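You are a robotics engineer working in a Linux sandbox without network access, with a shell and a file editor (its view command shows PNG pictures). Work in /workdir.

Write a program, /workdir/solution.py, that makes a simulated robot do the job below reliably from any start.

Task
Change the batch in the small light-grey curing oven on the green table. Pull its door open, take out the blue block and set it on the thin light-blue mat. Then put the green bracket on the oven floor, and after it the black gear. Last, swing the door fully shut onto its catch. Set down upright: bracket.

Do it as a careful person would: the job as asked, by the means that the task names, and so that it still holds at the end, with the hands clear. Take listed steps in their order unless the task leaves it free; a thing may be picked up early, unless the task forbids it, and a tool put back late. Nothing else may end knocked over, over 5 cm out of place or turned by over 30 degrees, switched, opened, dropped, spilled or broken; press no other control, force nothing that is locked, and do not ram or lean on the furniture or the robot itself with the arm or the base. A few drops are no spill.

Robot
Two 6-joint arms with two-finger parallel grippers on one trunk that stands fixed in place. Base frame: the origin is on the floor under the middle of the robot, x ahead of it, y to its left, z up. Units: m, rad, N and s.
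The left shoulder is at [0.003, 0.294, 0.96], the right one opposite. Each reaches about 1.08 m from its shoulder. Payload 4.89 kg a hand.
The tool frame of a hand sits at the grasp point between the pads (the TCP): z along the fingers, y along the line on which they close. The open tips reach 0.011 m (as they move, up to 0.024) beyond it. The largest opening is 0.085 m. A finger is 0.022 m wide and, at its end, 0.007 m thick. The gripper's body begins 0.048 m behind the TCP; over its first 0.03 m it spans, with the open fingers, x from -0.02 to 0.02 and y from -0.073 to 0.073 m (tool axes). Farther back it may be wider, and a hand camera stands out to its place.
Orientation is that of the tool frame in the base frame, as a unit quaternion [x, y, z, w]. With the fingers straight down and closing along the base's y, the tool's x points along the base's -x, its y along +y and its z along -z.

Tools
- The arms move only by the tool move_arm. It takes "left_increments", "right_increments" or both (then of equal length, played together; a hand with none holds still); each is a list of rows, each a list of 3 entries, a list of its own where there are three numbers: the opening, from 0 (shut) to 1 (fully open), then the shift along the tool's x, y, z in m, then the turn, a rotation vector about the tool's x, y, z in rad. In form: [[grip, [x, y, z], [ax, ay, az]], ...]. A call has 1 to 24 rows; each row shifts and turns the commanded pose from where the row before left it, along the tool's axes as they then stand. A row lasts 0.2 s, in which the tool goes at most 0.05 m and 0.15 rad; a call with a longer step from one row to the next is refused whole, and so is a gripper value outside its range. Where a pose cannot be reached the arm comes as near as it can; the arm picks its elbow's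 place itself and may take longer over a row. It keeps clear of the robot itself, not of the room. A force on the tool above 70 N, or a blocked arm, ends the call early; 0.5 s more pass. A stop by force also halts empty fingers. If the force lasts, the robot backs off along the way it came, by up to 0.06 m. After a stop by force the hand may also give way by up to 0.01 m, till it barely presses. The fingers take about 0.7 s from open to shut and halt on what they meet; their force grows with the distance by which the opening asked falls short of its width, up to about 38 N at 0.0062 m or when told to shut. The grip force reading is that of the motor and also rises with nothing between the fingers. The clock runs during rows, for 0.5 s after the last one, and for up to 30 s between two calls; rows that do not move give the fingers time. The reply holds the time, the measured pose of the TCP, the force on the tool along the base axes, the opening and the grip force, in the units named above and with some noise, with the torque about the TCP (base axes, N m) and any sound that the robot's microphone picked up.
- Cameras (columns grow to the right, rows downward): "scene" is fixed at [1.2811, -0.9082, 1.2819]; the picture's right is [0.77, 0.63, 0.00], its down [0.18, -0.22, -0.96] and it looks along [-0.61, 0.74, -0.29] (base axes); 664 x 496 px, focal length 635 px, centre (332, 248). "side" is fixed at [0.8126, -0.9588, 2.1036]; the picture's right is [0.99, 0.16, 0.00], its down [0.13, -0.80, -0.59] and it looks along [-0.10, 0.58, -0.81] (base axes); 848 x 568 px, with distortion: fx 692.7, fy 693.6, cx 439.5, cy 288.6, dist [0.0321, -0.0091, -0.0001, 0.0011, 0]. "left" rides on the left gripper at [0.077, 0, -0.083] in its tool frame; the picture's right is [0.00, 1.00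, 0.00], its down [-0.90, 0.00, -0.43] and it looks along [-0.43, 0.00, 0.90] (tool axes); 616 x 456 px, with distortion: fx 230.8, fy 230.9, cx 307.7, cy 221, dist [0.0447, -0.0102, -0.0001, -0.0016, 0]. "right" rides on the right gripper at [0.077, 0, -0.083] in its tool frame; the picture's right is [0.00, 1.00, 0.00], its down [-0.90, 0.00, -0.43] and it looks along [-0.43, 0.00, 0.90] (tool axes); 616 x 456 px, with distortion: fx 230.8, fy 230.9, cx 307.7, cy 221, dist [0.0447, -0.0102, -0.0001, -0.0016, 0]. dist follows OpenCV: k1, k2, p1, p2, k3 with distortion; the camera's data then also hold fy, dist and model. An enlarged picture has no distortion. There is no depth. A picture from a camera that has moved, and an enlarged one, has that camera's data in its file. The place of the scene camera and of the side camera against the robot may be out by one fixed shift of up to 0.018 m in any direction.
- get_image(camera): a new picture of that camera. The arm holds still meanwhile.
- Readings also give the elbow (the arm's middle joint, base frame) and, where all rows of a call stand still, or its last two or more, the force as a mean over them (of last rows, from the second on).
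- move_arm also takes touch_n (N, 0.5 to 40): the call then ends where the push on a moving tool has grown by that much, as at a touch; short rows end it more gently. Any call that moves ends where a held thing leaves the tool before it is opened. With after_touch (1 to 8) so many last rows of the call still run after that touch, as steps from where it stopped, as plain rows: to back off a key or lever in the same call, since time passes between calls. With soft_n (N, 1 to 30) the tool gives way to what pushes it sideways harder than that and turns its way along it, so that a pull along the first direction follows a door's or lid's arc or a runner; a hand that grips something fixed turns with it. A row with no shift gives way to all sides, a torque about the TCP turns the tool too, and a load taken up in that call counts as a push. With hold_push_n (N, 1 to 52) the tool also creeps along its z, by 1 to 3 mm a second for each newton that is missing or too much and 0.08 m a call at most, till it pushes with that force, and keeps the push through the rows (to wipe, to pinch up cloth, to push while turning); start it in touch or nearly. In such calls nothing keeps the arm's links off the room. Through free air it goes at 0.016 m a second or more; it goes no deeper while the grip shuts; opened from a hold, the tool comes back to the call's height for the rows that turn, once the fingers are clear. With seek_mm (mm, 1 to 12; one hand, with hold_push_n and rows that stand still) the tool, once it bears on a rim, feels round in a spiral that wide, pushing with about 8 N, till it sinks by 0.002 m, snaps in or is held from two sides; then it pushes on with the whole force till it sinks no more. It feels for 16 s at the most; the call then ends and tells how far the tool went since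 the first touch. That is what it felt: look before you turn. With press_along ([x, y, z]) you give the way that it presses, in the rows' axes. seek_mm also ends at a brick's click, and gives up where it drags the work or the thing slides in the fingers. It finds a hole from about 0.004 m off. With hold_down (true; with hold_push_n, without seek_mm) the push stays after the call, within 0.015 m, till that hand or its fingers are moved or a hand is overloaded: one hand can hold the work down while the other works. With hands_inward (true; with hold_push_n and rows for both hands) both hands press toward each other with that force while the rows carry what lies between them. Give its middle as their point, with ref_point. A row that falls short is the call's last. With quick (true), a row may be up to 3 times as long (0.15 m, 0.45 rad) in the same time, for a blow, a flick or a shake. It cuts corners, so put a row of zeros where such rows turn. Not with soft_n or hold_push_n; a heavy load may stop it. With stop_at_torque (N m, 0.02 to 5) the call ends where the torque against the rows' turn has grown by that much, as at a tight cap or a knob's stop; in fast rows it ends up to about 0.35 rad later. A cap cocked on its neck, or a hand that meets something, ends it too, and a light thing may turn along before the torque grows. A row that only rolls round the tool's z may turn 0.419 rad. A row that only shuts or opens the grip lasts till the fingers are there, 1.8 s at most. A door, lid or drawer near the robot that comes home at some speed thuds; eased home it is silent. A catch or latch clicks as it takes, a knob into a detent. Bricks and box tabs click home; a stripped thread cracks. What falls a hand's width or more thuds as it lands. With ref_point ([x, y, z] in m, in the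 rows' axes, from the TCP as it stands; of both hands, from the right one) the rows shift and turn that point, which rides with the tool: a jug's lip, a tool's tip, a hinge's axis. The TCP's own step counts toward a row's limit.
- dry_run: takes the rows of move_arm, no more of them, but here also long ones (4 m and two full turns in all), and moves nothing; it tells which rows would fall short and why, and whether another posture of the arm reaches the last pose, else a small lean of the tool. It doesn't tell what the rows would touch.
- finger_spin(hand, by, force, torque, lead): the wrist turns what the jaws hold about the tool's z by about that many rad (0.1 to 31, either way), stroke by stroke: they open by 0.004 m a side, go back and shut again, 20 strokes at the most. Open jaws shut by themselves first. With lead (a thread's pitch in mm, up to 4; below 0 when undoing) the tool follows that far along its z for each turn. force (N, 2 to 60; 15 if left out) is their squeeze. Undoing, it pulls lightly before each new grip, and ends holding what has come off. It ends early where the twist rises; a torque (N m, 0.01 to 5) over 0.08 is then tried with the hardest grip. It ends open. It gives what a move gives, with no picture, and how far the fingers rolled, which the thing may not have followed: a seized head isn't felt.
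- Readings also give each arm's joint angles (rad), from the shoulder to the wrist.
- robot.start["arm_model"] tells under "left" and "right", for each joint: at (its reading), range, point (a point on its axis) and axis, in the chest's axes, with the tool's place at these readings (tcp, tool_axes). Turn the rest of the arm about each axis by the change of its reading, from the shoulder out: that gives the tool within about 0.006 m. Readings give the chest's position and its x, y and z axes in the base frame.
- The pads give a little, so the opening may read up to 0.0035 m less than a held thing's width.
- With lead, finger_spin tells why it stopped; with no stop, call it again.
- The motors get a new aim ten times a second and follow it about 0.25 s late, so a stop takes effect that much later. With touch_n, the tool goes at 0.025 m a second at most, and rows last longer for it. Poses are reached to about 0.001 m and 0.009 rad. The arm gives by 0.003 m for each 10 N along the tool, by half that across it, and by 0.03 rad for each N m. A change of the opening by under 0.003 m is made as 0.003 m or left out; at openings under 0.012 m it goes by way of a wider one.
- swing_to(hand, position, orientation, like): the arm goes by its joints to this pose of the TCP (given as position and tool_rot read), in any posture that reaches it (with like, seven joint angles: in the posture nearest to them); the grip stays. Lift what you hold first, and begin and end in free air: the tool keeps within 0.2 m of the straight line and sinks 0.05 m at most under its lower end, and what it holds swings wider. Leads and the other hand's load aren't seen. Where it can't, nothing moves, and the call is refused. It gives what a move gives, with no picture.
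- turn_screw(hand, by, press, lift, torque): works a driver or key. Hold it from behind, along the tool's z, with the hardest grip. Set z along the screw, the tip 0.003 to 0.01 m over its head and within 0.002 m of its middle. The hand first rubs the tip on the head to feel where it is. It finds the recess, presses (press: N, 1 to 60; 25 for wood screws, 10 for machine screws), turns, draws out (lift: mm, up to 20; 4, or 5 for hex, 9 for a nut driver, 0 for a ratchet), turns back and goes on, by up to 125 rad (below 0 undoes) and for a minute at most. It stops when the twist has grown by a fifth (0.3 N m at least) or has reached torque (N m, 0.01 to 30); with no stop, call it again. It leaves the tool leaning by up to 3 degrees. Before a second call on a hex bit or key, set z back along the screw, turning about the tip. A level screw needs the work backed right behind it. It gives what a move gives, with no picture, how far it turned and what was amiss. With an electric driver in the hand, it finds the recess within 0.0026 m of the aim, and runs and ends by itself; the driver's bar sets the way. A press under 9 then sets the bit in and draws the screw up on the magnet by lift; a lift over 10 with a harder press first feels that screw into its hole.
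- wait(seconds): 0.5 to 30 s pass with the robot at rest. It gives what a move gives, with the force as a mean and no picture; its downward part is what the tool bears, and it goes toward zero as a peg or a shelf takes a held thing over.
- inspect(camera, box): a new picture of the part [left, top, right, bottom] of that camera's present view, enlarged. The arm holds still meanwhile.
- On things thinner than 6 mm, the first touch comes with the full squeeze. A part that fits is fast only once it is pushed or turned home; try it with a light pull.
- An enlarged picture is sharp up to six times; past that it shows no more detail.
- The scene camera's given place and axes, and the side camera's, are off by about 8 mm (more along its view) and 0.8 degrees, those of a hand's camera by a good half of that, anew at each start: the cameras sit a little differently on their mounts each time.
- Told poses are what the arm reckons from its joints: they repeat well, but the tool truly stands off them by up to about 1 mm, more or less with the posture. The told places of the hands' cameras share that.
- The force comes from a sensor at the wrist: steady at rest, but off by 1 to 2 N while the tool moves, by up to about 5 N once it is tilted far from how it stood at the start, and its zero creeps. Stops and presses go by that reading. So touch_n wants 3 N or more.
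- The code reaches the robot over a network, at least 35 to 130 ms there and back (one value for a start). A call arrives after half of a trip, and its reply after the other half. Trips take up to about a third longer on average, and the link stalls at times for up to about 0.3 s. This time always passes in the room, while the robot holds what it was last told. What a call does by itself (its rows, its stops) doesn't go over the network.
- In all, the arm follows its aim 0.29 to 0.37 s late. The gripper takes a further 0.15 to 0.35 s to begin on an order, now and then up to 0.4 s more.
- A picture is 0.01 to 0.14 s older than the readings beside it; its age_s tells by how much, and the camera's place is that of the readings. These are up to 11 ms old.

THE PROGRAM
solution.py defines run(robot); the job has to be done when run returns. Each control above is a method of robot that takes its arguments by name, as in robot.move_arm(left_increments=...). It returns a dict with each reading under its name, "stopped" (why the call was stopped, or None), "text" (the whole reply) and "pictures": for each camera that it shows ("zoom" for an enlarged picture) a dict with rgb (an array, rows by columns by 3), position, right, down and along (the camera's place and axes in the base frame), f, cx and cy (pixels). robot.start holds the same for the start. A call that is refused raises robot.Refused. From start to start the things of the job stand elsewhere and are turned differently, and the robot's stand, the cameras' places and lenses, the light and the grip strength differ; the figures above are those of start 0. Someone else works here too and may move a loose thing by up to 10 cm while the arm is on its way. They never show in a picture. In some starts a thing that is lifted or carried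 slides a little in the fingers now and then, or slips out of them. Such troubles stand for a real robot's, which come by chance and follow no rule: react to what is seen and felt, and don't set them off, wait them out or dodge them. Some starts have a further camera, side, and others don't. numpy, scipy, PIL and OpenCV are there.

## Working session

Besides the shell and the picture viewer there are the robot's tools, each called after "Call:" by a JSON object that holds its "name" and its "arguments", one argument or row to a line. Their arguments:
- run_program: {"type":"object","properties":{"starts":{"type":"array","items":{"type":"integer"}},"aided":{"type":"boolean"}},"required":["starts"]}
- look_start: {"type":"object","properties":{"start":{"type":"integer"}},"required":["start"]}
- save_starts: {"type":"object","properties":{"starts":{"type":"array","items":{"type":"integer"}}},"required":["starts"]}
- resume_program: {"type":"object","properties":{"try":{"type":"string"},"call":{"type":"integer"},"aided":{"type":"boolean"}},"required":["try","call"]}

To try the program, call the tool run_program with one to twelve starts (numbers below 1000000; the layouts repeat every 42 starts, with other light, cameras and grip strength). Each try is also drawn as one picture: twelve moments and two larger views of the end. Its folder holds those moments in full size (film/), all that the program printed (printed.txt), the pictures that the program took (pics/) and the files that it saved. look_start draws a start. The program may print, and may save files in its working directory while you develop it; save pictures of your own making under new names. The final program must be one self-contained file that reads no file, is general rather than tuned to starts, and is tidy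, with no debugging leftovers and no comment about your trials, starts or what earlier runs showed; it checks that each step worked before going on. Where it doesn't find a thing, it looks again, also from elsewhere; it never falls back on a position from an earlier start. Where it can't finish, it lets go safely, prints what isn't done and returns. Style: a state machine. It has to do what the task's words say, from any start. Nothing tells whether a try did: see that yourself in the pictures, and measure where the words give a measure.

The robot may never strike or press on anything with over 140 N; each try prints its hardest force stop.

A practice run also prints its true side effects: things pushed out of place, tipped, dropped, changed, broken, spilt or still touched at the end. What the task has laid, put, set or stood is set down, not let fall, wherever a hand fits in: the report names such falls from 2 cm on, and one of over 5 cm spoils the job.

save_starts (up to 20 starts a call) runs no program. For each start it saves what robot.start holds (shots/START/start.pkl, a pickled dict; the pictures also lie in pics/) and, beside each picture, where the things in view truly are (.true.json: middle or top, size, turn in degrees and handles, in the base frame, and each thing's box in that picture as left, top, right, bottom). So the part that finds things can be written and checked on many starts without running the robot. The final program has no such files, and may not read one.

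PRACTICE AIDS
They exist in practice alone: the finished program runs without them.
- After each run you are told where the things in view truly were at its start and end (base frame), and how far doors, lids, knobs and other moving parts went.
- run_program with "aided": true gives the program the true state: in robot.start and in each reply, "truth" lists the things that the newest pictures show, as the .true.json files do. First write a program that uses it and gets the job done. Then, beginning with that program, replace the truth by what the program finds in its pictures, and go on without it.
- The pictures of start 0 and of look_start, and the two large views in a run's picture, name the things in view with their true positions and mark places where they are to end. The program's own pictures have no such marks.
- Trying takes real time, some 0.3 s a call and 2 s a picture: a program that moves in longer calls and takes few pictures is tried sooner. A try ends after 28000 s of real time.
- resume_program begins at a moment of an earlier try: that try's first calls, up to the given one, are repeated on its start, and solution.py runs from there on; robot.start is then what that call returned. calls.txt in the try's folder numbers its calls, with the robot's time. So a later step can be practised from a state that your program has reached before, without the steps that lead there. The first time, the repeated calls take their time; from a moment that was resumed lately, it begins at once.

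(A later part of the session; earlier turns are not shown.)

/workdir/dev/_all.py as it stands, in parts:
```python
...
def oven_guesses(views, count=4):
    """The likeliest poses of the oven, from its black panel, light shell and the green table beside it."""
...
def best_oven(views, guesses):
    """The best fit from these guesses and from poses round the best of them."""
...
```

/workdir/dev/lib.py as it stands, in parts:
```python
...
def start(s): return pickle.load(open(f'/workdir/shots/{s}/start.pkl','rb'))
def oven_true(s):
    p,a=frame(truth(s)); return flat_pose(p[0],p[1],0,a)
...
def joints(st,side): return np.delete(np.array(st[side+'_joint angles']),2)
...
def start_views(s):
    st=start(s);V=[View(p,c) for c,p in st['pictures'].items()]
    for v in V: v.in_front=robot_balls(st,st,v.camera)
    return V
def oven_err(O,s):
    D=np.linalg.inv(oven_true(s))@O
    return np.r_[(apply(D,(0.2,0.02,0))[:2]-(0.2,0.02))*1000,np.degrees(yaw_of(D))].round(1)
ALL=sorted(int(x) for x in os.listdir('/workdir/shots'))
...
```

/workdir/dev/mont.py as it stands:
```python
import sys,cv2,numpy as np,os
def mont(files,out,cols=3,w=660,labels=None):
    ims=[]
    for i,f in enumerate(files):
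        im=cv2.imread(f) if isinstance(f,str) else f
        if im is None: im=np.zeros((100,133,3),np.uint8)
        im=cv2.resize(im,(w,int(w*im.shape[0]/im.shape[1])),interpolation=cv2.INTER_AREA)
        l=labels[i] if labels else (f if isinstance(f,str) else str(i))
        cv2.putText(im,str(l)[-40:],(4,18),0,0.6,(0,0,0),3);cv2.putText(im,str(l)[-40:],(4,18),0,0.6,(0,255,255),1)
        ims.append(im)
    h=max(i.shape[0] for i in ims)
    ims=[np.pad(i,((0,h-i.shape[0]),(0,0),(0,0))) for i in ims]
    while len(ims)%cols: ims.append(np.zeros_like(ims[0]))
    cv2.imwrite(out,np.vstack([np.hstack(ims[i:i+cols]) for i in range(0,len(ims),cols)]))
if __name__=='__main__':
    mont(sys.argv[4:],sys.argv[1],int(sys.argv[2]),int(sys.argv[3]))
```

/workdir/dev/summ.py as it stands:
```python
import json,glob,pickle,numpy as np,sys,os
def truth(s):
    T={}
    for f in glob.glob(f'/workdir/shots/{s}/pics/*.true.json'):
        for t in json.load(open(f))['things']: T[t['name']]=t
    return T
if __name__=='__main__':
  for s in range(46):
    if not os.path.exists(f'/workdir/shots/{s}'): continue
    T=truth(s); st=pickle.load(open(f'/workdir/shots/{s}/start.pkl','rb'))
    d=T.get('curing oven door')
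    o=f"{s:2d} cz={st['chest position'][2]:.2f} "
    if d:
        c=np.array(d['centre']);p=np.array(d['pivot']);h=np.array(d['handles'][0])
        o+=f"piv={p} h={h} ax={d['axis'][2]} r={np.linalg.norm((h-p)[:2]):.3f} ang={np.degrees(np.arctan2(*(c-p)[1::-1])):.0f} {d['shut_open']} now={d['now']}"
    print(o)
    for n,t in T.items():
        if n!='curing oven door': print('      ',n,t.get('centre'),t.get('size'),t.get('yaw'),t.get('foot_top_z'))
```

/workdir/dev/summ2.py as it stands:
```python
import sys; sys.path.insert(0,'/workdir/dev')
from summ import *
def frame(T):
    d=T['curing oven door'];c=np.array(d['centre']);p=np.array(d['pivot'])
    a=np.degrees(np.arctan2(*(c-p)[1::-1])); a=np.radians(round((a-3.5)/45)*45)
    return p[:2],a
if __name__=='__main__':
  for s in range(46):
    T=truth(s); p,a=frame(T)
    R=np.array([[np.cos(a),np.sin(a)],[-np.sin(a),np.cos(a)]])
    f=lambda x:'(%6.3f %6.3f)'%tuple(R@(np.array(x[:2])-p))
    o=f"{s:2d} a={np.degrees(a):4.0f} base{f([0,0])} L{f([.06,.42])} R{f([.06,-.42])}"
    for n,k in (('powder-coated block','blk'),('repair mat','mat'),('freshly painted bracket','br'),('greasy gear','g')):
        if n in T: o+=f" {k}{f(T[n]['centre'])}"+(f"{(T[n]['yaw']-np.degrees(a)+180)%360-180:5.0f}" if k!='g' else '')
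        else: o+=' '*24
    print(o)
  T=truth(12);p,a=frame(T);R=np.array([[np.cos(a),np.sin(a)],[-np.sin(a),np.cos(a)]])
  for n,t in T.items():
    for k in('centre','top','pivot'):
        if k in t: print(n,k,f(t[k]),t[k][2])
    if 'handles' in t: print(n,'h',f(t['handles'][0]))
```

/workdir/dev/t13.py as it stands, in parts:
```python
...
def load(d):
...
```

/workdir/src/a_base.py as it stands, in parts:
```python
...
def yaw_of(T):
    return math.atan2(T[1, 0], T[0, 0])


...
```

View /workdir/runs/038_start259/pics/000_scene.png

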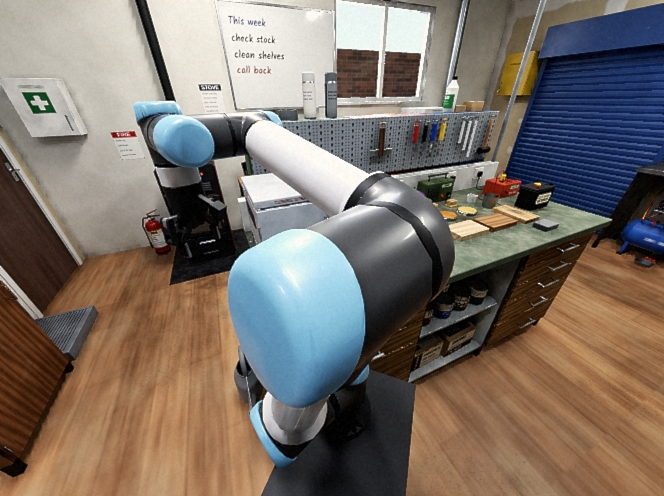

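```bash
cd /workdir; python3 - <<'EOF'
from PIL import Image, ImageDraw
import json
fs=['000_left','003_left','011_left','018_left','000_right','007_right','014_right','022_right']
W=Image.new('RGB',(4*400,2*296))
for k,f in enumerate(fs):
    im=Image.open(f'runs/038_start259/pics/{f}.png').resize((400,296));ImageDraw.Draw(im).text((4,4),f,fill='yellow')
    W.paste(im,(400*(k%4),296*(k//4)))
W.save('dev/m1.png')
print(json.load(open('runs/038_start259/pics/000_scene.json')))
EOF
cat dev/lib.py; cat dev/fake.py
```

```text
{'position': [-0.0466, -0.1074, 1.5153], 'right': [-0.9388, -0.3444, 0.0], 'down': [-0.1776, 0.4842, -0.8567], 'along': [0.2951, -0.8043, -0.5158], 'f': 247.8, 'cx': 332.0, 'cy': 248.0, 'age_s': 0.042}
import sys,glob,pickle,json,os,importlib
sys.path.insert(0,'/workdir/dev')
src=''.join(open(f).read() for f in sorted(glob.glob('/workdir/src/*.py')))
open('/workdir/dev/_all.py','w').write(src)
from _all import *
import _all as S
from summ import truth
from summ2 import frame
from mont import mont
def start(s): return pickle.load(open(f'/workdir/shots/{s}/start.pkl','rb'))
def oven_true(s):
    p,a=frame(truth(s)); return flat_pose(p[0],p[1],0,a)
def load_view(png,cam=None):
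    d=json.load(open(png[:-4]+'.json')); d['rgb']=cv2.imread(png)[:,:,::-1]
    return View(d,cam or png[:-4].split('_')[-1])
def joints(st,side): return np.delete(np.array(st[side+'_joint angles']),2)
def canvas(v,k=2): return cv2.resize(v.rgb[:,:,::-1],None,fx=k,fy=k,interpolation=cv2.INTER_CUBIC)
def dline(im,v,a,b,col=(0,0,255),k=2):
    p=v.project(np.linspace(a,b,20)); p=p[v.inside(p,-300)]
    if len(p)>1: cv2.polylines(im,[np.round(((p+.5)*k-.5)*16).astype(np.int32)],False,col,1,cv2.LINE_AA,4)
def dbox(im,v,T,lo,hi,col=(0,0,255),k=2):
    import itertools
    C=np.array(list(itertools.product(*zip(lo,hi))));W=apply(T,C)
    for i in range(8):
        for j in range(i):
            if bin(i^j).count('1')==1: dline(im,v,W[i],W[j],col,k)
def dballs(im,v,C,r,col=(0,255,0),k=2):
    p=v.project(C); d=(C-v.T[:3,3])@v.T[:3,2]
    m=np.zeros(im.shape[:2],np.uint8)
    for a,b,c in zip(p,r,d):
        if c>0.05 and v.inside(a,-200): cv2.circle(m,tuple(np.round((a+.5)*k-.5).astype(int).tolist()),int(round(b*v.f[0]/c*k)),255,-1)
    cs,_=cv2.findContours(m,cv2.RETR_LIST,cv2.CHAIN_APPROX_NONE); cv2.drawContours(im,cs,-1,col,1)
def ortho(v,O,axis,val,ra,rb,res=0.001,gamma=1,grid=0.02):
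    a=np.arange(ra[0],ra[1],res);b=np.arange(rb[1],rb[0],-res);A,B=np.meshgrid(a,b)
    P=np.insert(np.stack([A,B],-1),axis,val,axis=-1);p=v.project(apply(O,P)).astype(np.float32)
    im=cv2.remap(v.rgb[:,:,::-1],p[...,0],p[...,1],cv2.INTER_CUBIC);im=(255*(im/255.)**gamma).astype(np.uint8)
    o=im.copy()
    for x in np.arange(np.ceil(ra[0]/grid)*grid,ra[1],grid):
        i=int(round((x-ra[0])/res));cv2.line(o,(i,0),(i,len(b)),(0,0,255),1);cv2.putText(im,'%.2f'%x,(i+2,len(b)-5),0,.4,(0,0,255),1)
    for y in np.arange(np.ceil(rb[0]/grid)*grid,rb[1],grid):
        i=int(round((rb[1]-y)/res));cv2.line(o,(0,i),(len(a),i),(0,0,255),1);cv2.putText(im,'%.2f'%y,(2,i-2),0,.4,(0,0,255),1)
    return cv2.addWeighted(im,.7,o,.3,0)

def robot_balls(st,reading,camera):
    out=[]
    for side in('left','right'):
        a=Arm(side,st);w=reading[side+'_grip_width']
        parts=a.balls(joints(reading,side),np.vstack([hand_balls(w),finger_balls(w)]))
        out+=[(m[0],r+0.003) for m,r in parts]
    return out
def start_views(s):
    st=start(s);V=[View(p,c) for c,p in st['pictures'].items()]
    for v in V: v.in_front=robot_balls(st,st,v.camera)
    return V
def oven_err(O,s):
    D=np.linalg.inv(oven_true(s))@O
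    return np.r_[(apply(D,(0.2,0.02,0))[:2]-(0.2,0.02))*1000,np.degrees(yaw_of(D))].round(1)
ALL=sorted(int(x) for x in os.listdir('/workdir/shots'))
def run_views(d):
    out=[]
    with open(f'/workdir/runs/{d}/views.pkl','rb') as f:
        while True:
            try: tag,dd,tr=pickle.load(f)
            except EOFError: break
            v=View.__new__(View);v.__dict__.update(dd);v.door=dd.get('door',0 if tag in('survey','close','start','fixed') else rad(99));v.rgb=cv2.imdecode(np.frombuffer(dd['rgb'],np.uint8),1);v.tag=tag;v.truth={t['name']:t for t in tr};out.append(v)
    return out
def run_start(d): return int(d.split('start')[1])
def run_oven(d): return oven_true(run_start(d)%42)
def RUNS(): return sorted(os.path.basename(os.path.dirname(f)) for f in glob.glob('/workdir/runs/*/views.pkl') if '012_start7' not in f)
TN={'block':'powder-coated block','bracket':'freshly painted bracket','gear':'greasy gear','mat':'repair mat','strap':'strap buckle','wood':'wooden box corner'}
def tpose(t,name=None): return flat_pose(t['centre'][0],t['centre'][1],t['foot_top_z'][0],rad(t['yaw']))
def all_truth(V):
    T={}
    for v in V[::-1]: T.update(v.truth)
    return T
def room_at(v):
    c=v.ctx;room=Room(c['oven']);room.mat=c['mat'];room.tone=c['tone'];room.door=v.door
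    for t in room.things: t.T=c['things'][t.name]
    room.clutter=Clutter(room.oven,c['heights'].astype(float))
    return room
def tmask(v,th,T,er=0):
    m=np.zeros(v.rgb.shape[:2],np.uint8)
    for part in th.parts: cv2.fillConvexPoly(m,cv2.convexHull(v.project(apply(T,part)).round().astype(np.int32)),1)
    if er>0: m=cv2.erode(m,np.ones((2*er+1,)*2,np.uint8))
    if er<0: m=cv2.dilate(m,np.ones((-2*er+1,)*2,np.uint8))
    return m>0
def NEW(k=16): return [d for d in RUNS() if int(d[:3])>=k]
def load_run(d):
    "views with the final mounts, and a room factory"
    V=run_views(d);c=V[-1].ctx
    for v in V: v.T=nudged(v.told,c['mounts'][v.camera])
    r=room_at(V[-1]);mt=mat_tone(r,[v for v in V if v.tag=='survey'])
    def at(v):
        room=room_at(v);room.oven,room.mat,room.tone,room.mat_tone=r.oven,r.mat,r.tone,mt
        return room
    return V,at
from lib import *
class Refused(Exception): pass
def setup(s,clutter=True):
    st=start(s);O=oven_true(s)
    class R: pass
    r=R();r.start=st
    hands=[Hand(r,k) for k in('left','right')]
    room=Room(O)
    h,o=sorted(hands,key=lambda h:np.linalg.norm(h.arm.base-apply(O,(0.16,-0.65,0.96))))
    return room,h,o
def put(h,q):
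    h.reading=dict(h.reading);h.reading[h.side+'_joint angles']=np.insert(q,2,0);h.aim=h.arm.forward(q)
```

View /workdir/dev/m1.png

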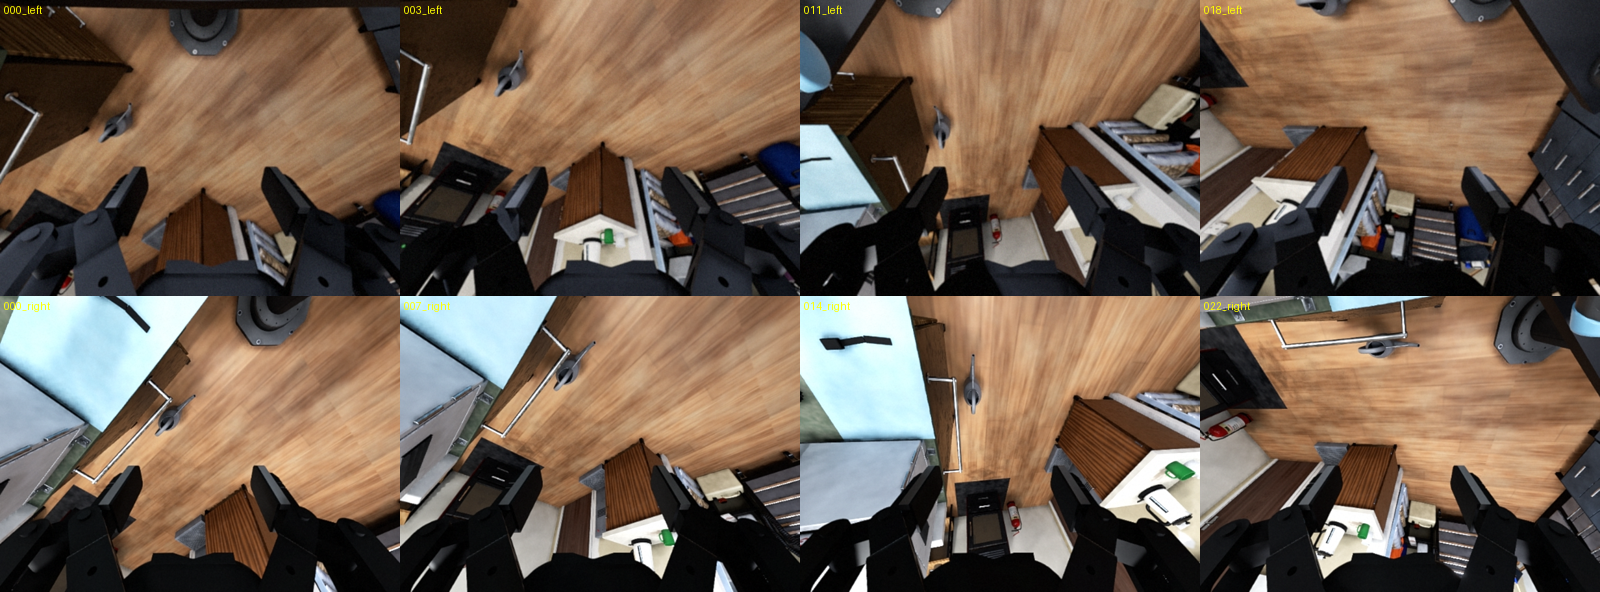

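```bash
cd /workdir/dev; python3 - <<'EOF'
from lib import *
for s in range(42):
    st=start(s);O=oven_true(s)
    Oi=np.linalg.inv(O)
    print(s,'oven',O[:2,3].round(2),round(np.degrees(yaw_of(O))),'L',np.round(st['left_position'],2),np.round(joints(st,'left'),2),'R',np.round(st['right_position'],2),np.round(joints(st,'right'),2))
EOF
```

```text
0 oven [0.57 0.17] -45 L [0.36 0.14 1.28] [ 0.42 -0.17  1.36  1.2   1.57  0.42] R [ 0.35 -0.16  1.28] [ 0.36 -0.24  1.42  1.18  1.57  0.36]
1 oven [0.67 0.2 ] -45 L [0.45 0.15 1.23] [ 0.32 -0.07  1.43  1.36  1.57  0.31] R [ 0.49 -0.27  1.2 ] [ 0.03 -0.13  1.56  1.43  1.57  0.03]
2 oven [0.5 0.1] -45 L [0.46 0.11 1.22] [0.4  0.02 1.36 1.38 1.57 0.39] R [ 0.48 -0.29  1.21] [-0.   -0.15  1.52  1.38  1.57 -0.  ]
3 oven [0.92 0.47] -90 L [0.43 0.36 1.23] [-0.22 -0.32  1.61  1.3   1.57 -0.22] R [ 0.39 -0.01  1.24] [0.63 0.06 1.24 1.31 1.57 0.64]
4 oven [0.53 0.13] -45 L [0.52 0.21 1.21] [0.16 0.01 1.39 1.4  1.57 0.17] R [ 0.53 -0.34  1.22] [-0.12 -0.06  1.44  1.37  1.57 -0.12]
5 oven [0.67 0.2 ] -45 L [0.37 0.11 1.29] [ 0.47 -0.1   1.29  1.18  1.57  0.47] R [ 0.5  -0.26  1.22] [ 0.07 -0.08  1.44  1.36  1.57  0.07]
6 oven [0.6 0.2] -45 L [0.36 0.14 1.28] [ 0.41 -0.19  1.4   1.21  1.57  0.41] R [ 0.49 -0.27  1.24] [ 0.04 -0.1   1.41  1.31  1.57  0.04]
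7 oven [ 0.49 -0.74] -135 L [ 0.39 -0.01  1.25] [0.67 0.11 1.19 1.3  1.57 0.67] R [ 0.33 -0.46  1.18] [-0.66 -0.61  1.88  1.27  1.57 -0.66]
8 oven [0.67 0.2 ] -45 L [0.37 0.12 1.28] [ 0.46 -0.13  1.35  1.22  1.57  0.46] R [ 0.45 -0.14  1.2 ] [ 0.34 -0.06  1.48  1.42  1.57  0.34]
9 oven [0.53 0.13] -45 L [0.37 0.12 1.26] [ 0.46 -0.14  1.4   1.26  1.57  0.46] R [ 0.49 -0.27  1.22] [ 0.04 -0.11  1.48  1.37  1.57  0.04]
10 oven [0.67 0.2 ] -45 L [0.45 0.15 1.22] [ 0.31 -0.08  1.45  1.37  1.57  0.31] R [ 0.44 -0.19  1.24] [ 0.25 -0.14  1.46  1.32  1.57  0.25]
11 oven [0.57 0.1 ] -45 L [0.4  0.55 1.19] [-0.75 -0.35  1.75  1.4   1.57 -0.75] R [ 0.46 -0.31  1.26] [-0.07 -0.18  1.44  1.26  1.57 -0.07]
12 oven [ 0.56 -0.81] -135 L [ 0.47 -0.03  1.16] [0.61 0.26 1.24 1.5  1.57 0.61] R [ 0.17 -0.81  1.2 ] [-1.62 -0.23  1.62  1.39  1.57 -1.62]
13 oven [0.6  0.13] -45 L [0.37 0.13 1.27] [ 0.44 -0.16  1.39  1.23  1.57  0.44] R [ 0.36 -0.15  1.28] [ 0.4  -0.2   1.39  1.2   1.57  0.4 ]
14 oven [0.46 0.91] -45 L [0.13 0.78 1.27] [-1.74 -0.28  1.47  1.19  1.57 -1.74] R [0.47 0.01 1.16] [0.57 0.21 1.3  1.51 1.57 0.57]
15 oven [0.6  0.13] -45 L [0.37 0.11 1.25] [ 0.48 -0.13  1.42  1.29  1.57  0.48] R [ 0.44 -0.17  1.22] [ 0.29 -0.1   1.46  1.36  1.57  0.29]
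16 oven [0.32 0.98] -45 L [0.35 0.44 1.28] [-0.53 -0.46  1.55  1.09  1.57 -0.53] R [0.39 0.03 1.24] [0.7  0.16 1.14 1.3  1.57 0.71]
17 oven [0.57 0.1 ] -45 L [0.45 0.16 1.24] [ 0.29 -0.09  1.41  1.32  1.57  0.29] R [ 0.59 -0.4   1.18] [-0.22  0.05  1.41  1.46  1.57 -0.22]
18 oven [0.57 0.17] -45 L [0.36 0.15 1.27] [ 0.39 -0.22  1.43  1.22  1.57  0.39] R [ 0.5  -0.25  1.22] [ 0.08 -0.07  1.43  1.36  1.57  0.08]
19 oven [0.53 0.13] -45 L [0.44 0.19 1.23] [ 0.24 -0.15  1.48  1.34  1.57  0.24] R [ 0.44 -0.17  1.25] [ 0.27 -0.1   1.38  1.27  1.57  0.27]
20 oven [0.53 0.13] -45 L [0.45 0.15 1.23] [ 0.31 -0.07  1.43  1.36  1.57  0.31] R [ 0.41 -0.24  1.26] [ 0.14 -0.23  1.47  1.24  1.57  0.14]
21 oven [0.92 0.37] -90 L [0.49 0.42 1.21] [-0.32 -0.18  1.57  1.39  1.57 -0.32] R [ 0.38 -0.08  1.24] [ 0.53 -0.07  1.38  1.31  1.57  0.53]
22 oven [0.6  0.13] -45 L [0.37 0.12 1.27] [ 0.45 -0.15  1.38  1.23  1.57  0.45] R [ 0.49 -0.27  1.25] [ 0.04 -0.1   1.39  1.29  1.57  0.04]
23 oven [0.6 0.2] -45 L [0.44 0.17 1.26] [ 0.27 -0.1   1.37  1.27  1.57  0.27] R [ 0.49 -0.28  1.22] [ 0.02 -0.13  1.49  1.36  1.57  0.02]
24 oven [0.53 0.06] -45 L [0.47 0.09 1.18] [0.43 0.04 1.43 1.47 1.57 0.43] R [ 0.48 -0.29  1.26] [-0.01 -0.13  1.39  1.26  1.57 -0.01]
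25 oven [0.67 0.13] -45 L [0.58 0.26 1.18] [0.04 0.07 1.4  1.47 1.57 0.04] R [ 0.49 -0.28  1.26] [ 0.01 -0.11  1.38  1.27  1.57  0.01]
26 oven [0.92 0.37] -90 L [0.48 0.4  1.18] [-0.26 -0.21  1.65  1.44  1.57 -0.26] R [ 0.38 -0.05  1.21] [ 0.57 -0.04  1.44  1.41  1.57  0.57]
27 oven [0.53 0.13] -45 L [0.36 0.13 1.28] [ 0.44 -0.16  1.35  1.19  1.57  0.44] R [ 0.5  -0.25  1.23] [ 0.08 -0.07  1.41  1.34  1.57  0.08]
28 oven [0.92 0.57] -90 L [0.4  0.39 1.27] [-0.31 -0.34  1.5   1.16  1.57 -0.31] R [ 0.39 -0.01  1.23] [0.64 0.06 1.29 1.35 1.57 0.64]
29 oven [0.67 0.13] -45 L [0.51 0.23 1.18] [ 0.13 -0.04  1.5   1.46  1.57  0.13] R [ 0.52 -0.22  1.2 ] [ 0.14 -0.02  1.44  1.42  1.57  0.14]
30 oven [0.67 0.13] -45 L [0.44 0.19 1.24] [ 0.24 -0.14  1.46  1.32  1.57  0.25] R [ 0.55 -0.31  1.19] [-0.05 -0.02  1.46  1.44  1.57 -0.05]
31 oven [0.53 0.13] -45 L [0.45 0.16 1.21] [ 0.3  -0.09  1.49  1.4   1.57  0.3 ] R [ 0.36 -0.14  1.27] [ 0.42 -0.18  1.41  1.22  1.57  0.42]
32 oven [0.87 0.72] -90 L [0.49 0.58 1.24] [-0.66 -0.09  1.42  1.32  1.57 -0.66] R [0.38 0.05 1.2 ] [0.74 0.17 1.23 1.4  1.57 0.74]
33 oven [0.53 0.13] -45 L [0.46 0.11 1.2 ] [0.39 0.   1.43 1.43 1.57 0.39] R [ 0.51 -0.22  1.2 ] [ 0.13 -0.03  1.45  1.42  1.57  0.13]
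34 oven [ 0.67 -0.28] -90 L [ 0.39 -0.02  1.23] [0.69 0.12 1.21 1.33 1.57 0.68] R [ 0.39 -0.4   1.28] [-0.37 -0.38  1.51  1.14  1.57 -0.37]
35 oven [0.92 0.47] -90 L [0.53 0.47 1.2 ] [-0.38 -0.07  1.49  1.42  1.57 -0.38] R [ 0.38 -0.06  1.22] [ 0.56 -0.05  1.43  1.38  1.57  0.56]
36 oven [0.46 0.98] -45 L [0.36 0.54 1.21] [-0.82 -0.46  1.75  1.3   1.57 -0.82] R [0.39 0.   1.19] [0.66 0.07 1.38 1.45 1.57 0.66]
37 oven [0.67 0.06] -45 L [0.45 0.15 1.22] [ 0.33 -0.06  1.44  1.37  1.57  0.33] R [ 0.53 -0.34  1.22] [-0.11 -0.07  1.46  1.38  1.57 -0.11]
38 oven [0.92 0.47] -90 L [0.53 0.36 1.2 ] [-0.16 -0.07  1.49  1.42  1.57 -0.16] R [ 0.46 -0.09  1.19] [0.42 0.03 1.42 1.45 1.57 0.42]
39 oven [0.39 0.98] -45 L [0.3  0.47 1.29] [-0.77 -0.55  1.57  1.01  1.57 -0.77] R [0.39 0.02 1.27] [0.69 0.16 1.08 1.24 1.57 0.69]
40 oven [0.67 0.2 ] -45 L [0.44 0.17 1.23] [ 0.28 -0.1   1.44  1.34  1.56  0.28] R [ 0.42 -0.22  1.27] [ 0.18 -0.18  1.41  1.23  1.57  0.18]
41 oven [0.6 0.2] -45 L [0.36 0.62 1.24] [-0.96 -0.33  1.58  1.25  1.57 -0.96] R [ 0.43 -0.19  1.25] [ 0.24 -0.14  1.41  1.28  1.57  0.24]
```

Call:
{"name": "save_starts", "arguments": {
  "starts": [259,1015,1020,1022,1024,1042,1044,1047,1057,1062,1064,1066,1084,1086,1089,1099,1104,1106,1108,1126]
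}}

```text
shots/259: start.pkl, pics/000_scene.true.json, pics/000_right.true.json, pics/000_left.true.json
shots/1015: start.pkl, pics/000_scene.true.json, pics/000_right.true.json, pics/000_left.true.json, pics/000_side.true.json
shots/1020: start.pkl, pics/000_scene.true.json, pics/000_right.true.json, pics/000_left.true.json, pics/000_side.true.json
shots/1022: start.pkl, pics/000_scene.true.json, pics/000_right.true.json, pics/000_left.true.json, pics/000_side.true.json
shots/1024: start.pkl, pics/000_scene.true.json, pics/000_right.true.json, pics/000_left.true.json, pics/000_side.true.json
shots/1042: start.pkl, pics/000_scene.true.json, pics/000_right.true.json, pics/000_left.true.json, pics/000_side.true.json
shots/1044: start.pkl, pics/000_scene.true.json, pics/000_right.true.json, pics/000_left.true.json, pics/000_side.true.json
shots/1047: start.pkl, pics/000_scene.true.json, pics/000_right.true.json, pics/000_left.true.json, pics/000_side.true.json
shots/1057: start.pkl, pics/000_scene.true.json, pics/000_right.true.json, pics/000_left.true.json, pics/000_side.true.json
shots/1062: start.pkl, pics/000_scene.true.json, pics/000_right.true.json, pics/000_left.true.json, pics/000_side.true.json
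shots/1064: start.pkl, pics/000_scene.true.json, pics/000_right.true.json, pics/000_left.true.json, pics/000_side.true.json
shots/1066: start.pkl, pics/000_scene.true.json, pics/000_right.true.json, pics/000_left.true.json, pics/000_side.true.json
shots/1084: start.pkl, pics/000_scene.true.json, pics/000_right.true.json, pics/000_left.true.json, pics/000_side.true.json
shots/1086: start.pkl, pics/000_scene.true.json, pics/000_right.true.json, pics/000_left.true.json, pics/000_side.true.json
shots/1089: start.pkl, pics/000_scene.true.json, pics/000_right.true.json, pics/000_left.true.json, pics/000_side.true.json
shots/1099: start.pkl, pics/000_scene.true.json, pics/000_right.true.json, pics/000_left.true.json, pics/000_side.true.json
shots/1104: start.pkl, pics/000_scene.true.json, pics/000_right.true.json, pics/000_left.true.json
shots/1106: start.pkl, pics/000_scene.true.json, pics/000_right.true.json, pics/000_left.true.json, pics/000_side.true.json
shots/1108: start.pkl, pics/000_scene.true.json, pics/000_right.true.json, pics/000_left.true.json, pics/000_side.true.json
shots/1126: start.pkl, pics/000_scene.true.json, pics/000_right.true.json, pics/000_left.true.json, pics/000_side.true.json
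```

Call:
{"name": "save_starts", "arguments": {
  "starts": [2000,2001,2002,2003,2004,2005,2006,2007,2008,2009,2010,2011,2012,2013,2014,2015,2016,2017,2018,2019]
}}

```text
shots/2000: start.pkl, pics/000_scene.true.json, pics/000_right.true.json, pics/000_left.true.json
shots/2001: start.pkl, pics/000_scene.true.json, pics/000_right.true.json, pics/000_left.true.json, pics/000_side.true.json
shots/2002: start.pkl, pics/000_scene.true.json, pics/000_right.true.json, pics/000_left.true.json, pics/000_side.true.json
shots/2003: start.pkl, pics/000_scene.true.json, pics/000_right.true.json, pics/000_left.true.json, pics/000_side.true.json
shots/2004: start.pkl, pics/000_scene.true.json, pics/000_right.true.json, pics/000_left.true.json, pics/000_side.true.json
shots/2005: start.pkl, pics/000_scene.true.json, pics/000_right.true.json, pics/000_left.true.json, pics/000_side.true.json
shots/2006: start.pkl, pics/000_scene.true.json, pics/000_right.true.json, pics/000_left.true.json, pics/000_side.true.json
shots/2007: start.pkl, pics/000_scene.true.json, pics/000_right.true.json, pics/000_left.true.json, pics/000_side.true.json
shots/2008: start.pkl, pics/000_scene.true.json, pics/000_right.true.json, pics/000_left.true.json, pics/000_side.true.json
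shots/2009: start.pkl, pics/000_scene.true.json, pics/000_right.true.json, pics/000_left.true.json, pics/000_side.true.json
shots/2010: start.pkl, pics/000_scene.true.json, pics/000_right.true.json, pics/000_left.true.json, pics/000_side.true.json
shots/2011: start.pkl, pics/000_scene.true.json, pics/000_right.true.json, pics/000_left.true.json, pics/000_side.true.json
shots/2012: start.pkl, pics/000_scene.true.json, pics/000_right.true.json, pics/000_left.true.json, pics/000_side.true.json
shots/2013: start.pkl, pics/000_scene.true.json, pics/000_right.true.json, pics/000_left.true.json, pics/000_side.true.json
shots/2014: start.pkl, pics/000_scene.true.json, pics/000_right.true.json, pics/000_left.true.json, pics/000_side.true.json
shots/2015: start.pkl, pics/000_scene.true.json, pics/000_right.true.json, pics/000_left.true.json
shots/2016: start.pkl, pics/000_scene.true.json, pics/000_right.true.json, pics/000_left.true.json, pics/000_side.true.json
shots/2017: start.pkl, pics/000_scene.true.json, pics/000_right.true.json, pics/000_left.true.json
shots/2018: start.pkl, pics/000_scene.true.json, pics/000_right.true.json, pics/000_left.true.json, pics/000_side.true.json
shots/2019: start.pkl, pics/000_scene.true.json, pics/000_right.true.json, pics/000_left.true.json
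```

Call:
{"name": "save_starts", "arguments": {
  "starts": [2020,2021,2022,2023,2024,2025,2026,2027,2028,2029,2030,2031,2032,2033,2034,2035,2036,2037,2038,2039]
}}

```text
shots/2020: start.pkl, pics/000_scene.true.json, pics/000_right.true.json, pics/000_left.true.json, pics/000_side.true.json
shots/2021: start.pkl, pics/000_scene.true.json, pics/000_right.true.json, pics/000_left.true.json, pics/000_side.true.json
shots/2022: start.pkl, pics/000_scene.true.json, pics/000_right.true.json, pics/000_left.true.json, pics/000_side.true.json
shots/2023: start.pkl, pics/000_scene.true.json, pics/000_right.true.json, pics/000_left.true.json, pics/000_side.true.json
shots/2024: start.pkl, pics/000_scene.true.json, pics/000_right.true.json, pics/000_left.true.json, pics/000_side.true.json
shots/2025: start.pkl, pics/000_scene.true.json, pics/000_right.true.json, pics/000_left.true.json, pics/000_side.true.json
shots/2026: start.pkl, pics/000_scene.true.json, pics/000_right.true.json, pics/000_left.true.json, pics/000_side.true.json
shots/2027: start.pkl, pics/000_scene.true.json, pics/000_right.true.json, pics/000_left.true.json, pics/000_side.true.json
shots/2028: start.pkl, pics/000_scene.true.json, pics/000_right.true.json, pics/000_left.true.json, pics/000_side.true.json
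shots/2029: start.pkl, pics/000_scene.true.json, pics/000_right.true.json, pics/000_left.true.json, pics/000_side.true.json
shots/2030: start.pkl, pics/000_scene.true.json, pics/000_right.true.json, pics/000_left.true.json, pics/000_side.true.json
shots/2031: start.pkl, pics/000_scene.true.json, pics/000_right.true.json, pics/000_left.true.json
shots/2032: start.pkl, pics/000_scene.true.json, pics/000_right.true.json, pics/000_left.true.json, pics/000_side.true.json
shots/2033: start.pkl, pics/000_scene.true.json, pics/000_right.true.json, pics/000_left.true.json, pics/000_side.true.json
shots/2034: start.pkl, pics/000_scene.true.json, pics/000_right.true.json, pics/000_left.true.json, pics/000_side.true.json
shots/2035: start.pkl, pics/000_scene.true.json, pics/000_right.true.json, pics/000_left.true.json, pics/000_side.true.json
shots/2036: start.pkl, pics/000_scene.true.json, pics/000_right.true.json, pics/000_left.true.json, pics/000_side.true.json
shots/2037: start.pkl, pics/000_scene.true.json, pics/000_right.true.json, pics/000_left.true.json, pics/000_side.true.json
shots/2038: start.pkl, pics/000_scene.true.json, pics/000_right.true.json, pics/000_left.true.json, pics/000_side.true.json
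shots/2039: start.pkl, pics/000_scene.true.json, pics/000_right.true.json, pics/000_left.true.json, pics/000_side.true.json
```

Call:
{"name": "save_starts", "arguments": {
  "starts": [2040,2041,2042,2043,2044,2045,2046,2047,2048,2049,2050,2051,2052,2053,2054,2055,2056,2057,2058,2059]
}}

```text
shots/2040: start.pkl, pics/000_scene.true.json, pics/000_right.true.json, pics/000_left.true.json, pics/000_side.true.json
shots/2041: start.pkl, pics/000_scene.true.json, pics/000_right.true.json, pics/000_left.true.json, pics/000_side.true.json
shots/2042: start.pkl, pics/000_scene.true.json, pics/000_right.true.json, pics/000_left.true.json, pics/000_side.true.json
shots/2043: start.pkl, pics/000_scene.true.json, pics/000_right.true.json, pics/000_left.true.json, pics/000_side.true.json
shots/2044: start.pkl, pics/000_scene.true.json, pics/000_right.true.json, pics/000_left.true.json
shots/2045: start.pkl, pics/000_scene.true.json, pics/000_right.true.json, pics/000_left.true.json, pics/000_side.true.json
shots/2046: start.pkl, pics/000_scene.true.json, pics/000_right.true.json, pics/000_left.true.json, pics/000_side.true.json
shots/2047: start.pkl, pics/000_scene.true.json, pics/000_right.true.json, pics/000_left.true.json, pics/000_side.true.json
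shots/2048: start.pkl, pics/000_scene.true.json, pics/000_right.true.json, pics/000_left.true.json, pics/000_side.true.json
shots/2049: start.pkl, pics/000_scene.true.json, pics/000_right.true.json, pics/000_left.true.json, pics/000_side.true.json
shots/2050: start.pkl, pics/000_scene.true.json, pics/000_right.true.json, pics/000_left.true.json, pics/000_side.true.json
shots/2051: start.pkl, pics/000_scene.true.json, pics/000_right.true.json, pics/000_left.true.json, pics/000_side.true.json
shots/2052: start.pkl, pics/000_scene.true.json, pics/000_right.true.json, pics/000_left.true.json, pics/000_side.true.json
shots/2053: start.pkl, pics/000_scene.true.json, pics/000_right.true.json, pics/000_left.true.json, pics/000_side.true.json
shots/2054: start.pkl, pics/000_scene.true.json, pics/000_right.true.json, pics/000_left.true.json, pics/000_side.true.json
shots/2055: start.pkl, pics/000_scene.true.json, pics/000_right.true.json, pics/000_left.true.json, pics/000_side.true.json
shots/2056: start.pkl, pics/000_scene.true.json, pics/000_right.true.json, pics/000_left.true.json, pics/000_side.true.json
shots/2057: start.pkl, pics/000_scene.true.json, pics/000_right.true.json, pics/000_left.true.json, pics/000_side.true.json
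shots/2058: start.pkl, pics/000_scene.true.json, pics/000_right.true.json, pics/000_left.true.json, pics/000_side.true.json
shots/2059: start.pkl, pics/000_scene.true.json, pics/000_right.true.json, pics/000_left.true.json, pics/000_side.true.json
```

Call:
{"name": "save_starts", "arguments": {
  "starts": [2060,2061,2062,2063,2064,2065,2066,2067,2068,2069,2070,2071,2072,2073,2074,2075,2076,2077,2078,2079]
}}

```text
shots/2060: start.pkl, pics/000_scene.true.json, pics/000_right.true.json, pics/000_left.true.json, pics/000_side.true.json
shots/2061: start.pkl, pics/000_scene.true.json, pics/000_right.true.json, pics/000_left.true.json, pics/000_side.true.json
shots/2062: start.pkl, pics/000_scene.true.json, pics/000_right.true.json, pics/000_left.true.json
shots/2063: start.pkl, pics/000_scene.true.json, pics/000_right.true.json, pics/000_left.true.json
shots/2064: start.pkl, pics/000_scene.true.json, pics/000_right.true.json, pics/000_left.true.json, pics/000_side.true.json
shots/2065: start.pkl, pics/000_scene.true.json, pics/000_right.true.json, pics/000_left.true.json, pics/000_side.true.json
shots/2066: start.pkl, pics/000_scene.true.json, pics/000_right.true.json, pics/000_left.true.json, pics/000_side.true.json
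shots/2067: start.pkl, pics/000_scene.true.json, pics/000_right.true.json, pics/000_left.true.json, pics/000_side.true.json
shots/2068: start.pkl, pics/000_scene.true.json, pics/000_right.true.json, pics/000_left.true.json, pics/000_side.true.json
shots/2069: start.pkl, pics/000_scene.true.json, pics/000_right.true.json, pics/000_left.true.json, pics/000_side.true.json
shots/2070: start.pkl, pics/000_scene.true.json, pics/000_right.true.json, pics/000_left.true.json, pics/000_side.true.json
shots/2071: start.pkl, pics/000_scene.true.json, pics/000_right.true.json, pics/000_left.true.json, pics/000_side.true.json
shots/2072: start.pkl, pics/000_scene.true.json, pics/000_right.true.json, pics/000_left.true.json, pics/000_side.true.json
shots/2073: start.pkl, pics/000_scene.true.json, pics/000_right.true.json, pics/000_left.true.json, pics/000_side.true.json
shots/2074: start.pkl, pics/000_scene.true.json, pics/000_right.true.json, pics/000_left.true.json, pics/000_side.true.json
shots/2075: start.pkl, pics/000_scene.true.json, pics/000_right.true.json, pics/000_left.true.json, pics/000_side.true.json
shots/2076: start.pkl, pics/000_scene.true.json, pics/000_right.true.json, pics/000_left.true.json, pics/000_side.true.json
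shots/2077: start.pkl, pics/000_scene.true.json, pics/000_right.true.json, pics/000_left.true.json, pics/000_side.true.json
shots/2078: start.pkl, pics/000_scene.true.json, pics/000_right.true.json, pics/000_left.true.json, pics/000_side.true.json
shots/2079: start.pkl, pics/000_scene.true.json, pics/000_right.true.json, pics/000_left.true.json, pics/000_side.true.json
```

Call:
{"name": "save_starts", "arguments": {
  "starts": [2080,2081,2082,2083,2084,2085,2086,2087,2088,2089,2090,2091,2092,2093,2094,2095,2096,2097,2098,2099]
}}

```text
shots/2080: start.pkl, pics/000_scene.true.json, pics/000_right.true.json, pics/000_left.true.json, pics/000_side.true.json
shots/2081: start.pkl, pics/000_scene.true.json, pics/000_right.true.json, pics/000_left.true.json
shots/2082: start.pkl, pics/000_scene.true.json, pics/000_right.true.json, pics/000_left.true.json, pics/000_side.true.json
shots/2083: start.pkl, pics/000_scene.true.json, pics/000_right.true.json, pics/000_left.true.json, pics/000_side.true.json
shots/2084: start.pkl, pics/000_scene.true.json, pics/000_right.true.json, pics/000_left.true.json, pics/000_side.true.json
shots/2085: start.pkl, pics/000_scene.true.json, pics/000_right.true.json, pics/000_left.true.json, pics/000_side.true.json
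shots/2086: start.pkl, pics/000_scene.true.json, pics/000_right.true.json, pics/000_left.true.json, pics/000_side.true.json
shots/2087: start.pkl, pics/000_scene.true.json, pics/000_right.true.json, pics/000_left.true.json, pics/000_side.true.json
shots/2088: start.pkl, pics/000_scene.true.json, pics/000_right.true.json, pics/000_left.true.json, pics/000_side.true.json
shots/2089: start.pkl, pics/000_scene.true.json, pics/000_right.true.json, pics/000_left.true.json
shots/2090: start.pkl, pics/000_scene.true.json, pics/000_right.true.json, pics/000_left.true.json, pics/000_side.true.json
shots/2091: start.pkl, pics/000_scene.true.json, pics/000_right.true.json, pics/000_left.true.json, pics/000_side.true.json
shots/2092: start.pkl, pics/000_scene.true.json, pics/000_right.true.json, pics/000_left.true.json
shots/2093: start.pkl, pics/000_scene.true.json, pics/000_right.true.json, pics/000_left.true.json, pics/000_side.true.json
shots/2094: start.pkl, pics/000_scene.true.json, pics/000_right.true.json, pics/000_left.true.json, pics/000_side.true.json
shots/2095: start.pkl, pics/000_scene.true.json, pics/000_right.true.json, pics/000_left.true.json, pics/000_side.true.json
shots/2096: start.pkl, pics/000_scene.true.json, pics/000_right.true.json, pics/000_left.true.json, pics/000_side.true.json
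shots/2097: start.pkl, pics/000_scene.true.json, pics/000_right.true.json, pics/000_left.true.json, pics/000_side.true.json
shots/2098: start.pkl, pics/000_scene.true.json, pics/000_right.true.json, pics/000_left.true.json
shots/2099: start.pkl, pics/000_scene.true.json, pics/000_right.true.json, pics/000_left.true.json, pics/000_side.true.json
```

Call:
{"name": "save_starts", "arguments": {
  "starts": [2107,2112,2114,2116,2132,2134,2136,2139,2149,2154,2156,2158,2174,2176,2178,2181,2191,2196,2198,2200]
}}

```text
shots/2107: start.pkl, pics/000_scene.true.json, pics/000_right.true.json, pics/000_left.true.json, pics/000_side.true.json
shots/2112: start.pkl, pics/000_scene.true.json, pics/000_right.true.json, pics/000_left.true.json, pics/000_side.true.json
shots/2114: start.pkl, pics/000_scene.true.json, pics/000_right.true.json, pics/000_left.true.json
shots/2116: start.pkl, pics/000_scene.true.json, pics/000_right.true.json, pics/000_left.true.json, pics/000_side.true.json
shots/2132: start.pkl, pics/000_scene.true.json, pics/000_right.true.json, pics/000_left.true.json, pics/000_side.true.json
shots/2134: start.pkl, pics/000_scene.true.json, pics/000_right.true.json, pics/000_left.true.json
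shots/2136: start.pkl, pics/000_scene.true.json, pics/000_right.true.json, pics/000_left.true.json
shots/2139: start.pkl, pics/000_scene.true.json, pics/000_right.true.json, pics/000_left.true.json, pics/000_side.true.json
shots/2149: start.pkl, pics/000_scene.true.json, pics/000_right.true.json, pics/000_left.true.json, pics/000_side.true.json
shots/2154: start.pkl, pics/000_scene.true.json, pics/000_right.true.json, pics/000_left.true.json
shots/2156: start.pkl, pics/000_scene.true.json, pics/000_right.true.json, pics/000_left.true.json, pics/000_side.true.json
shots/2158: start.pkl, pics/000_scene.true.json, pics/000_right.true.json, pics/000_left.true.json
shots/2174: start.pkl, pics/000_scene.true.json, pics/000_right.true.json, pics/000_left.true.json, pics/000_side.true.json
shots/2176: start.pkl, pics/000_scene.true.json, pics/000_right.true.json, pics/000_left.true.json, pics/000_side.true.json
shots/2178: start.pkl, pics/000_scene.true.json, pics/000_right.true.json, pics/000_left.true.json, pics/000_side.true.json
shots/2181: start.pkl, pics/000_scene.true.json, pics/000_right.true.json, pics/000_left.true.json, pics/000_side.true.json
shots/2191: start.pkl, pics/000_scene.true.json, pics/000_right.true.json, pics/000_left.true.json
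shots/2196: start.pkl, pics/000_scene.true.json, pics/000_right.true.json, pics/000_left.true.json, pics/000_side.true.json
shots/2198: start.pkl, pics/000_scene.true.json, pics/000_right.true.json, pics/000_left.true.json, pics/000_side.true.json
shots/2200: start.pkl, pics/000_scene.true.json, pics/000_right.true.json, pics/000_left.true.json, pics/000_side.true.json
```

```bash
cd /workdir/dev; ls ../shots | wc -l; cat > t52.py <<'EOF'
from lib import *
import time
part=int(sys.argv[1])
for s in [x for x in ALL if x>=259][part::2]:
    V=start_views(s);t=time.time()
    O,_,e=best_oven(V,oven_guesses(V))
    print(s,s%42,len(V),round(e),oven_err(O,s%42),round(time.time()-t,1),flush=True)
EOF
(OMP_NUM_THREADS=1 timeout 560 python3 t52.py 0 > o1.txt 2>&1 &) ; sleep 2; OMP_NUM_THREADS=1 timeout 560 python3 t52.py 1 > o2.txt 2>&1; sleep 5; cat o1.txt o2.txt | wc -l; cat o1.txt o2.txt | sort -k4 -n | head -25; echo; cat o1.txt o2.txt | tr -d '[]' | awk '{if ($5*$5+$6*$6>400 || $7*$7>4) print}'
```

```text
226
140
259 7 3 17 [-455.9  834.1   15.5] 1.6
2154 12 3 20 [-1.  1. -0.] 1.2
2000 26 3 38 [ 1.8  7.1 -0.6] 2.3
2158 16 3 55 [-2.9 -4.5  0.4] 1.7
2081 23 3 90 [24.7 -3.5 -0.4] 1.5
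2136 36 3 90 [13.7 -2.7 -0.5] 1.4
2017 1 3 100 [ 8.2 -6.   1.1] 1.8
2019 3 3 110 [-2.8 -3.8  0.7] 2.1
1104 12 3 114 [-26.   -7.3   0.8] 2.2
2044 28 3 115 [ 1.   4.7 -0.3] 2.1
2031 15 3 118 [-5.2  4.8  0.7] 2.2
2114 14 3 118 [ -6.4 -39.8   1.1] 1.8
2015 41 3 120 [ 7.9 12.4 -0.1] 2.0
2063 5 3 128 [ 4.9  3.6 -0. ] 2.0
2116 16 4 129 [ 7.5 -6.7  0.1] 3.2
2092 34 3 133 [-19.5   6.3   0.8] 1.9
2062 4 3 138 [ 3.  -0.9  0.4] 2.3
2090 32 4 138 [-9.2  4.3  0.1] 2.6
2098 40 3 139 [5.9 7.  0.3] 1.7
2134 34 3 142 [ 4.7 -4.8  0.4] 2.0
2089 31 3 156 [4.2 2.9 0.4] 2.2
2191 7 3 160 [-0.6  1.2  0.5] 1.5
2048 32 4 163 [-0.   3.4 -0.2] 3.7
2096 38 4 177 [ 6.3 -0.3  0.1] 3.2
1044 36 4 182 [ 5.9 -1.7 -0. ] 3.4

259 7 3 17 -455.9  834.1   15.5 1.6
1104 12 3 114 -26.   -7.3   0.8 2.2
2092 34 3 133 -19.5   6.3   0.8 1.9
2114 14 3 118  -6.4 -39.8   1.1 1.8
2081 23 3 90 24.7 -3.5 -0.4 1.5
```

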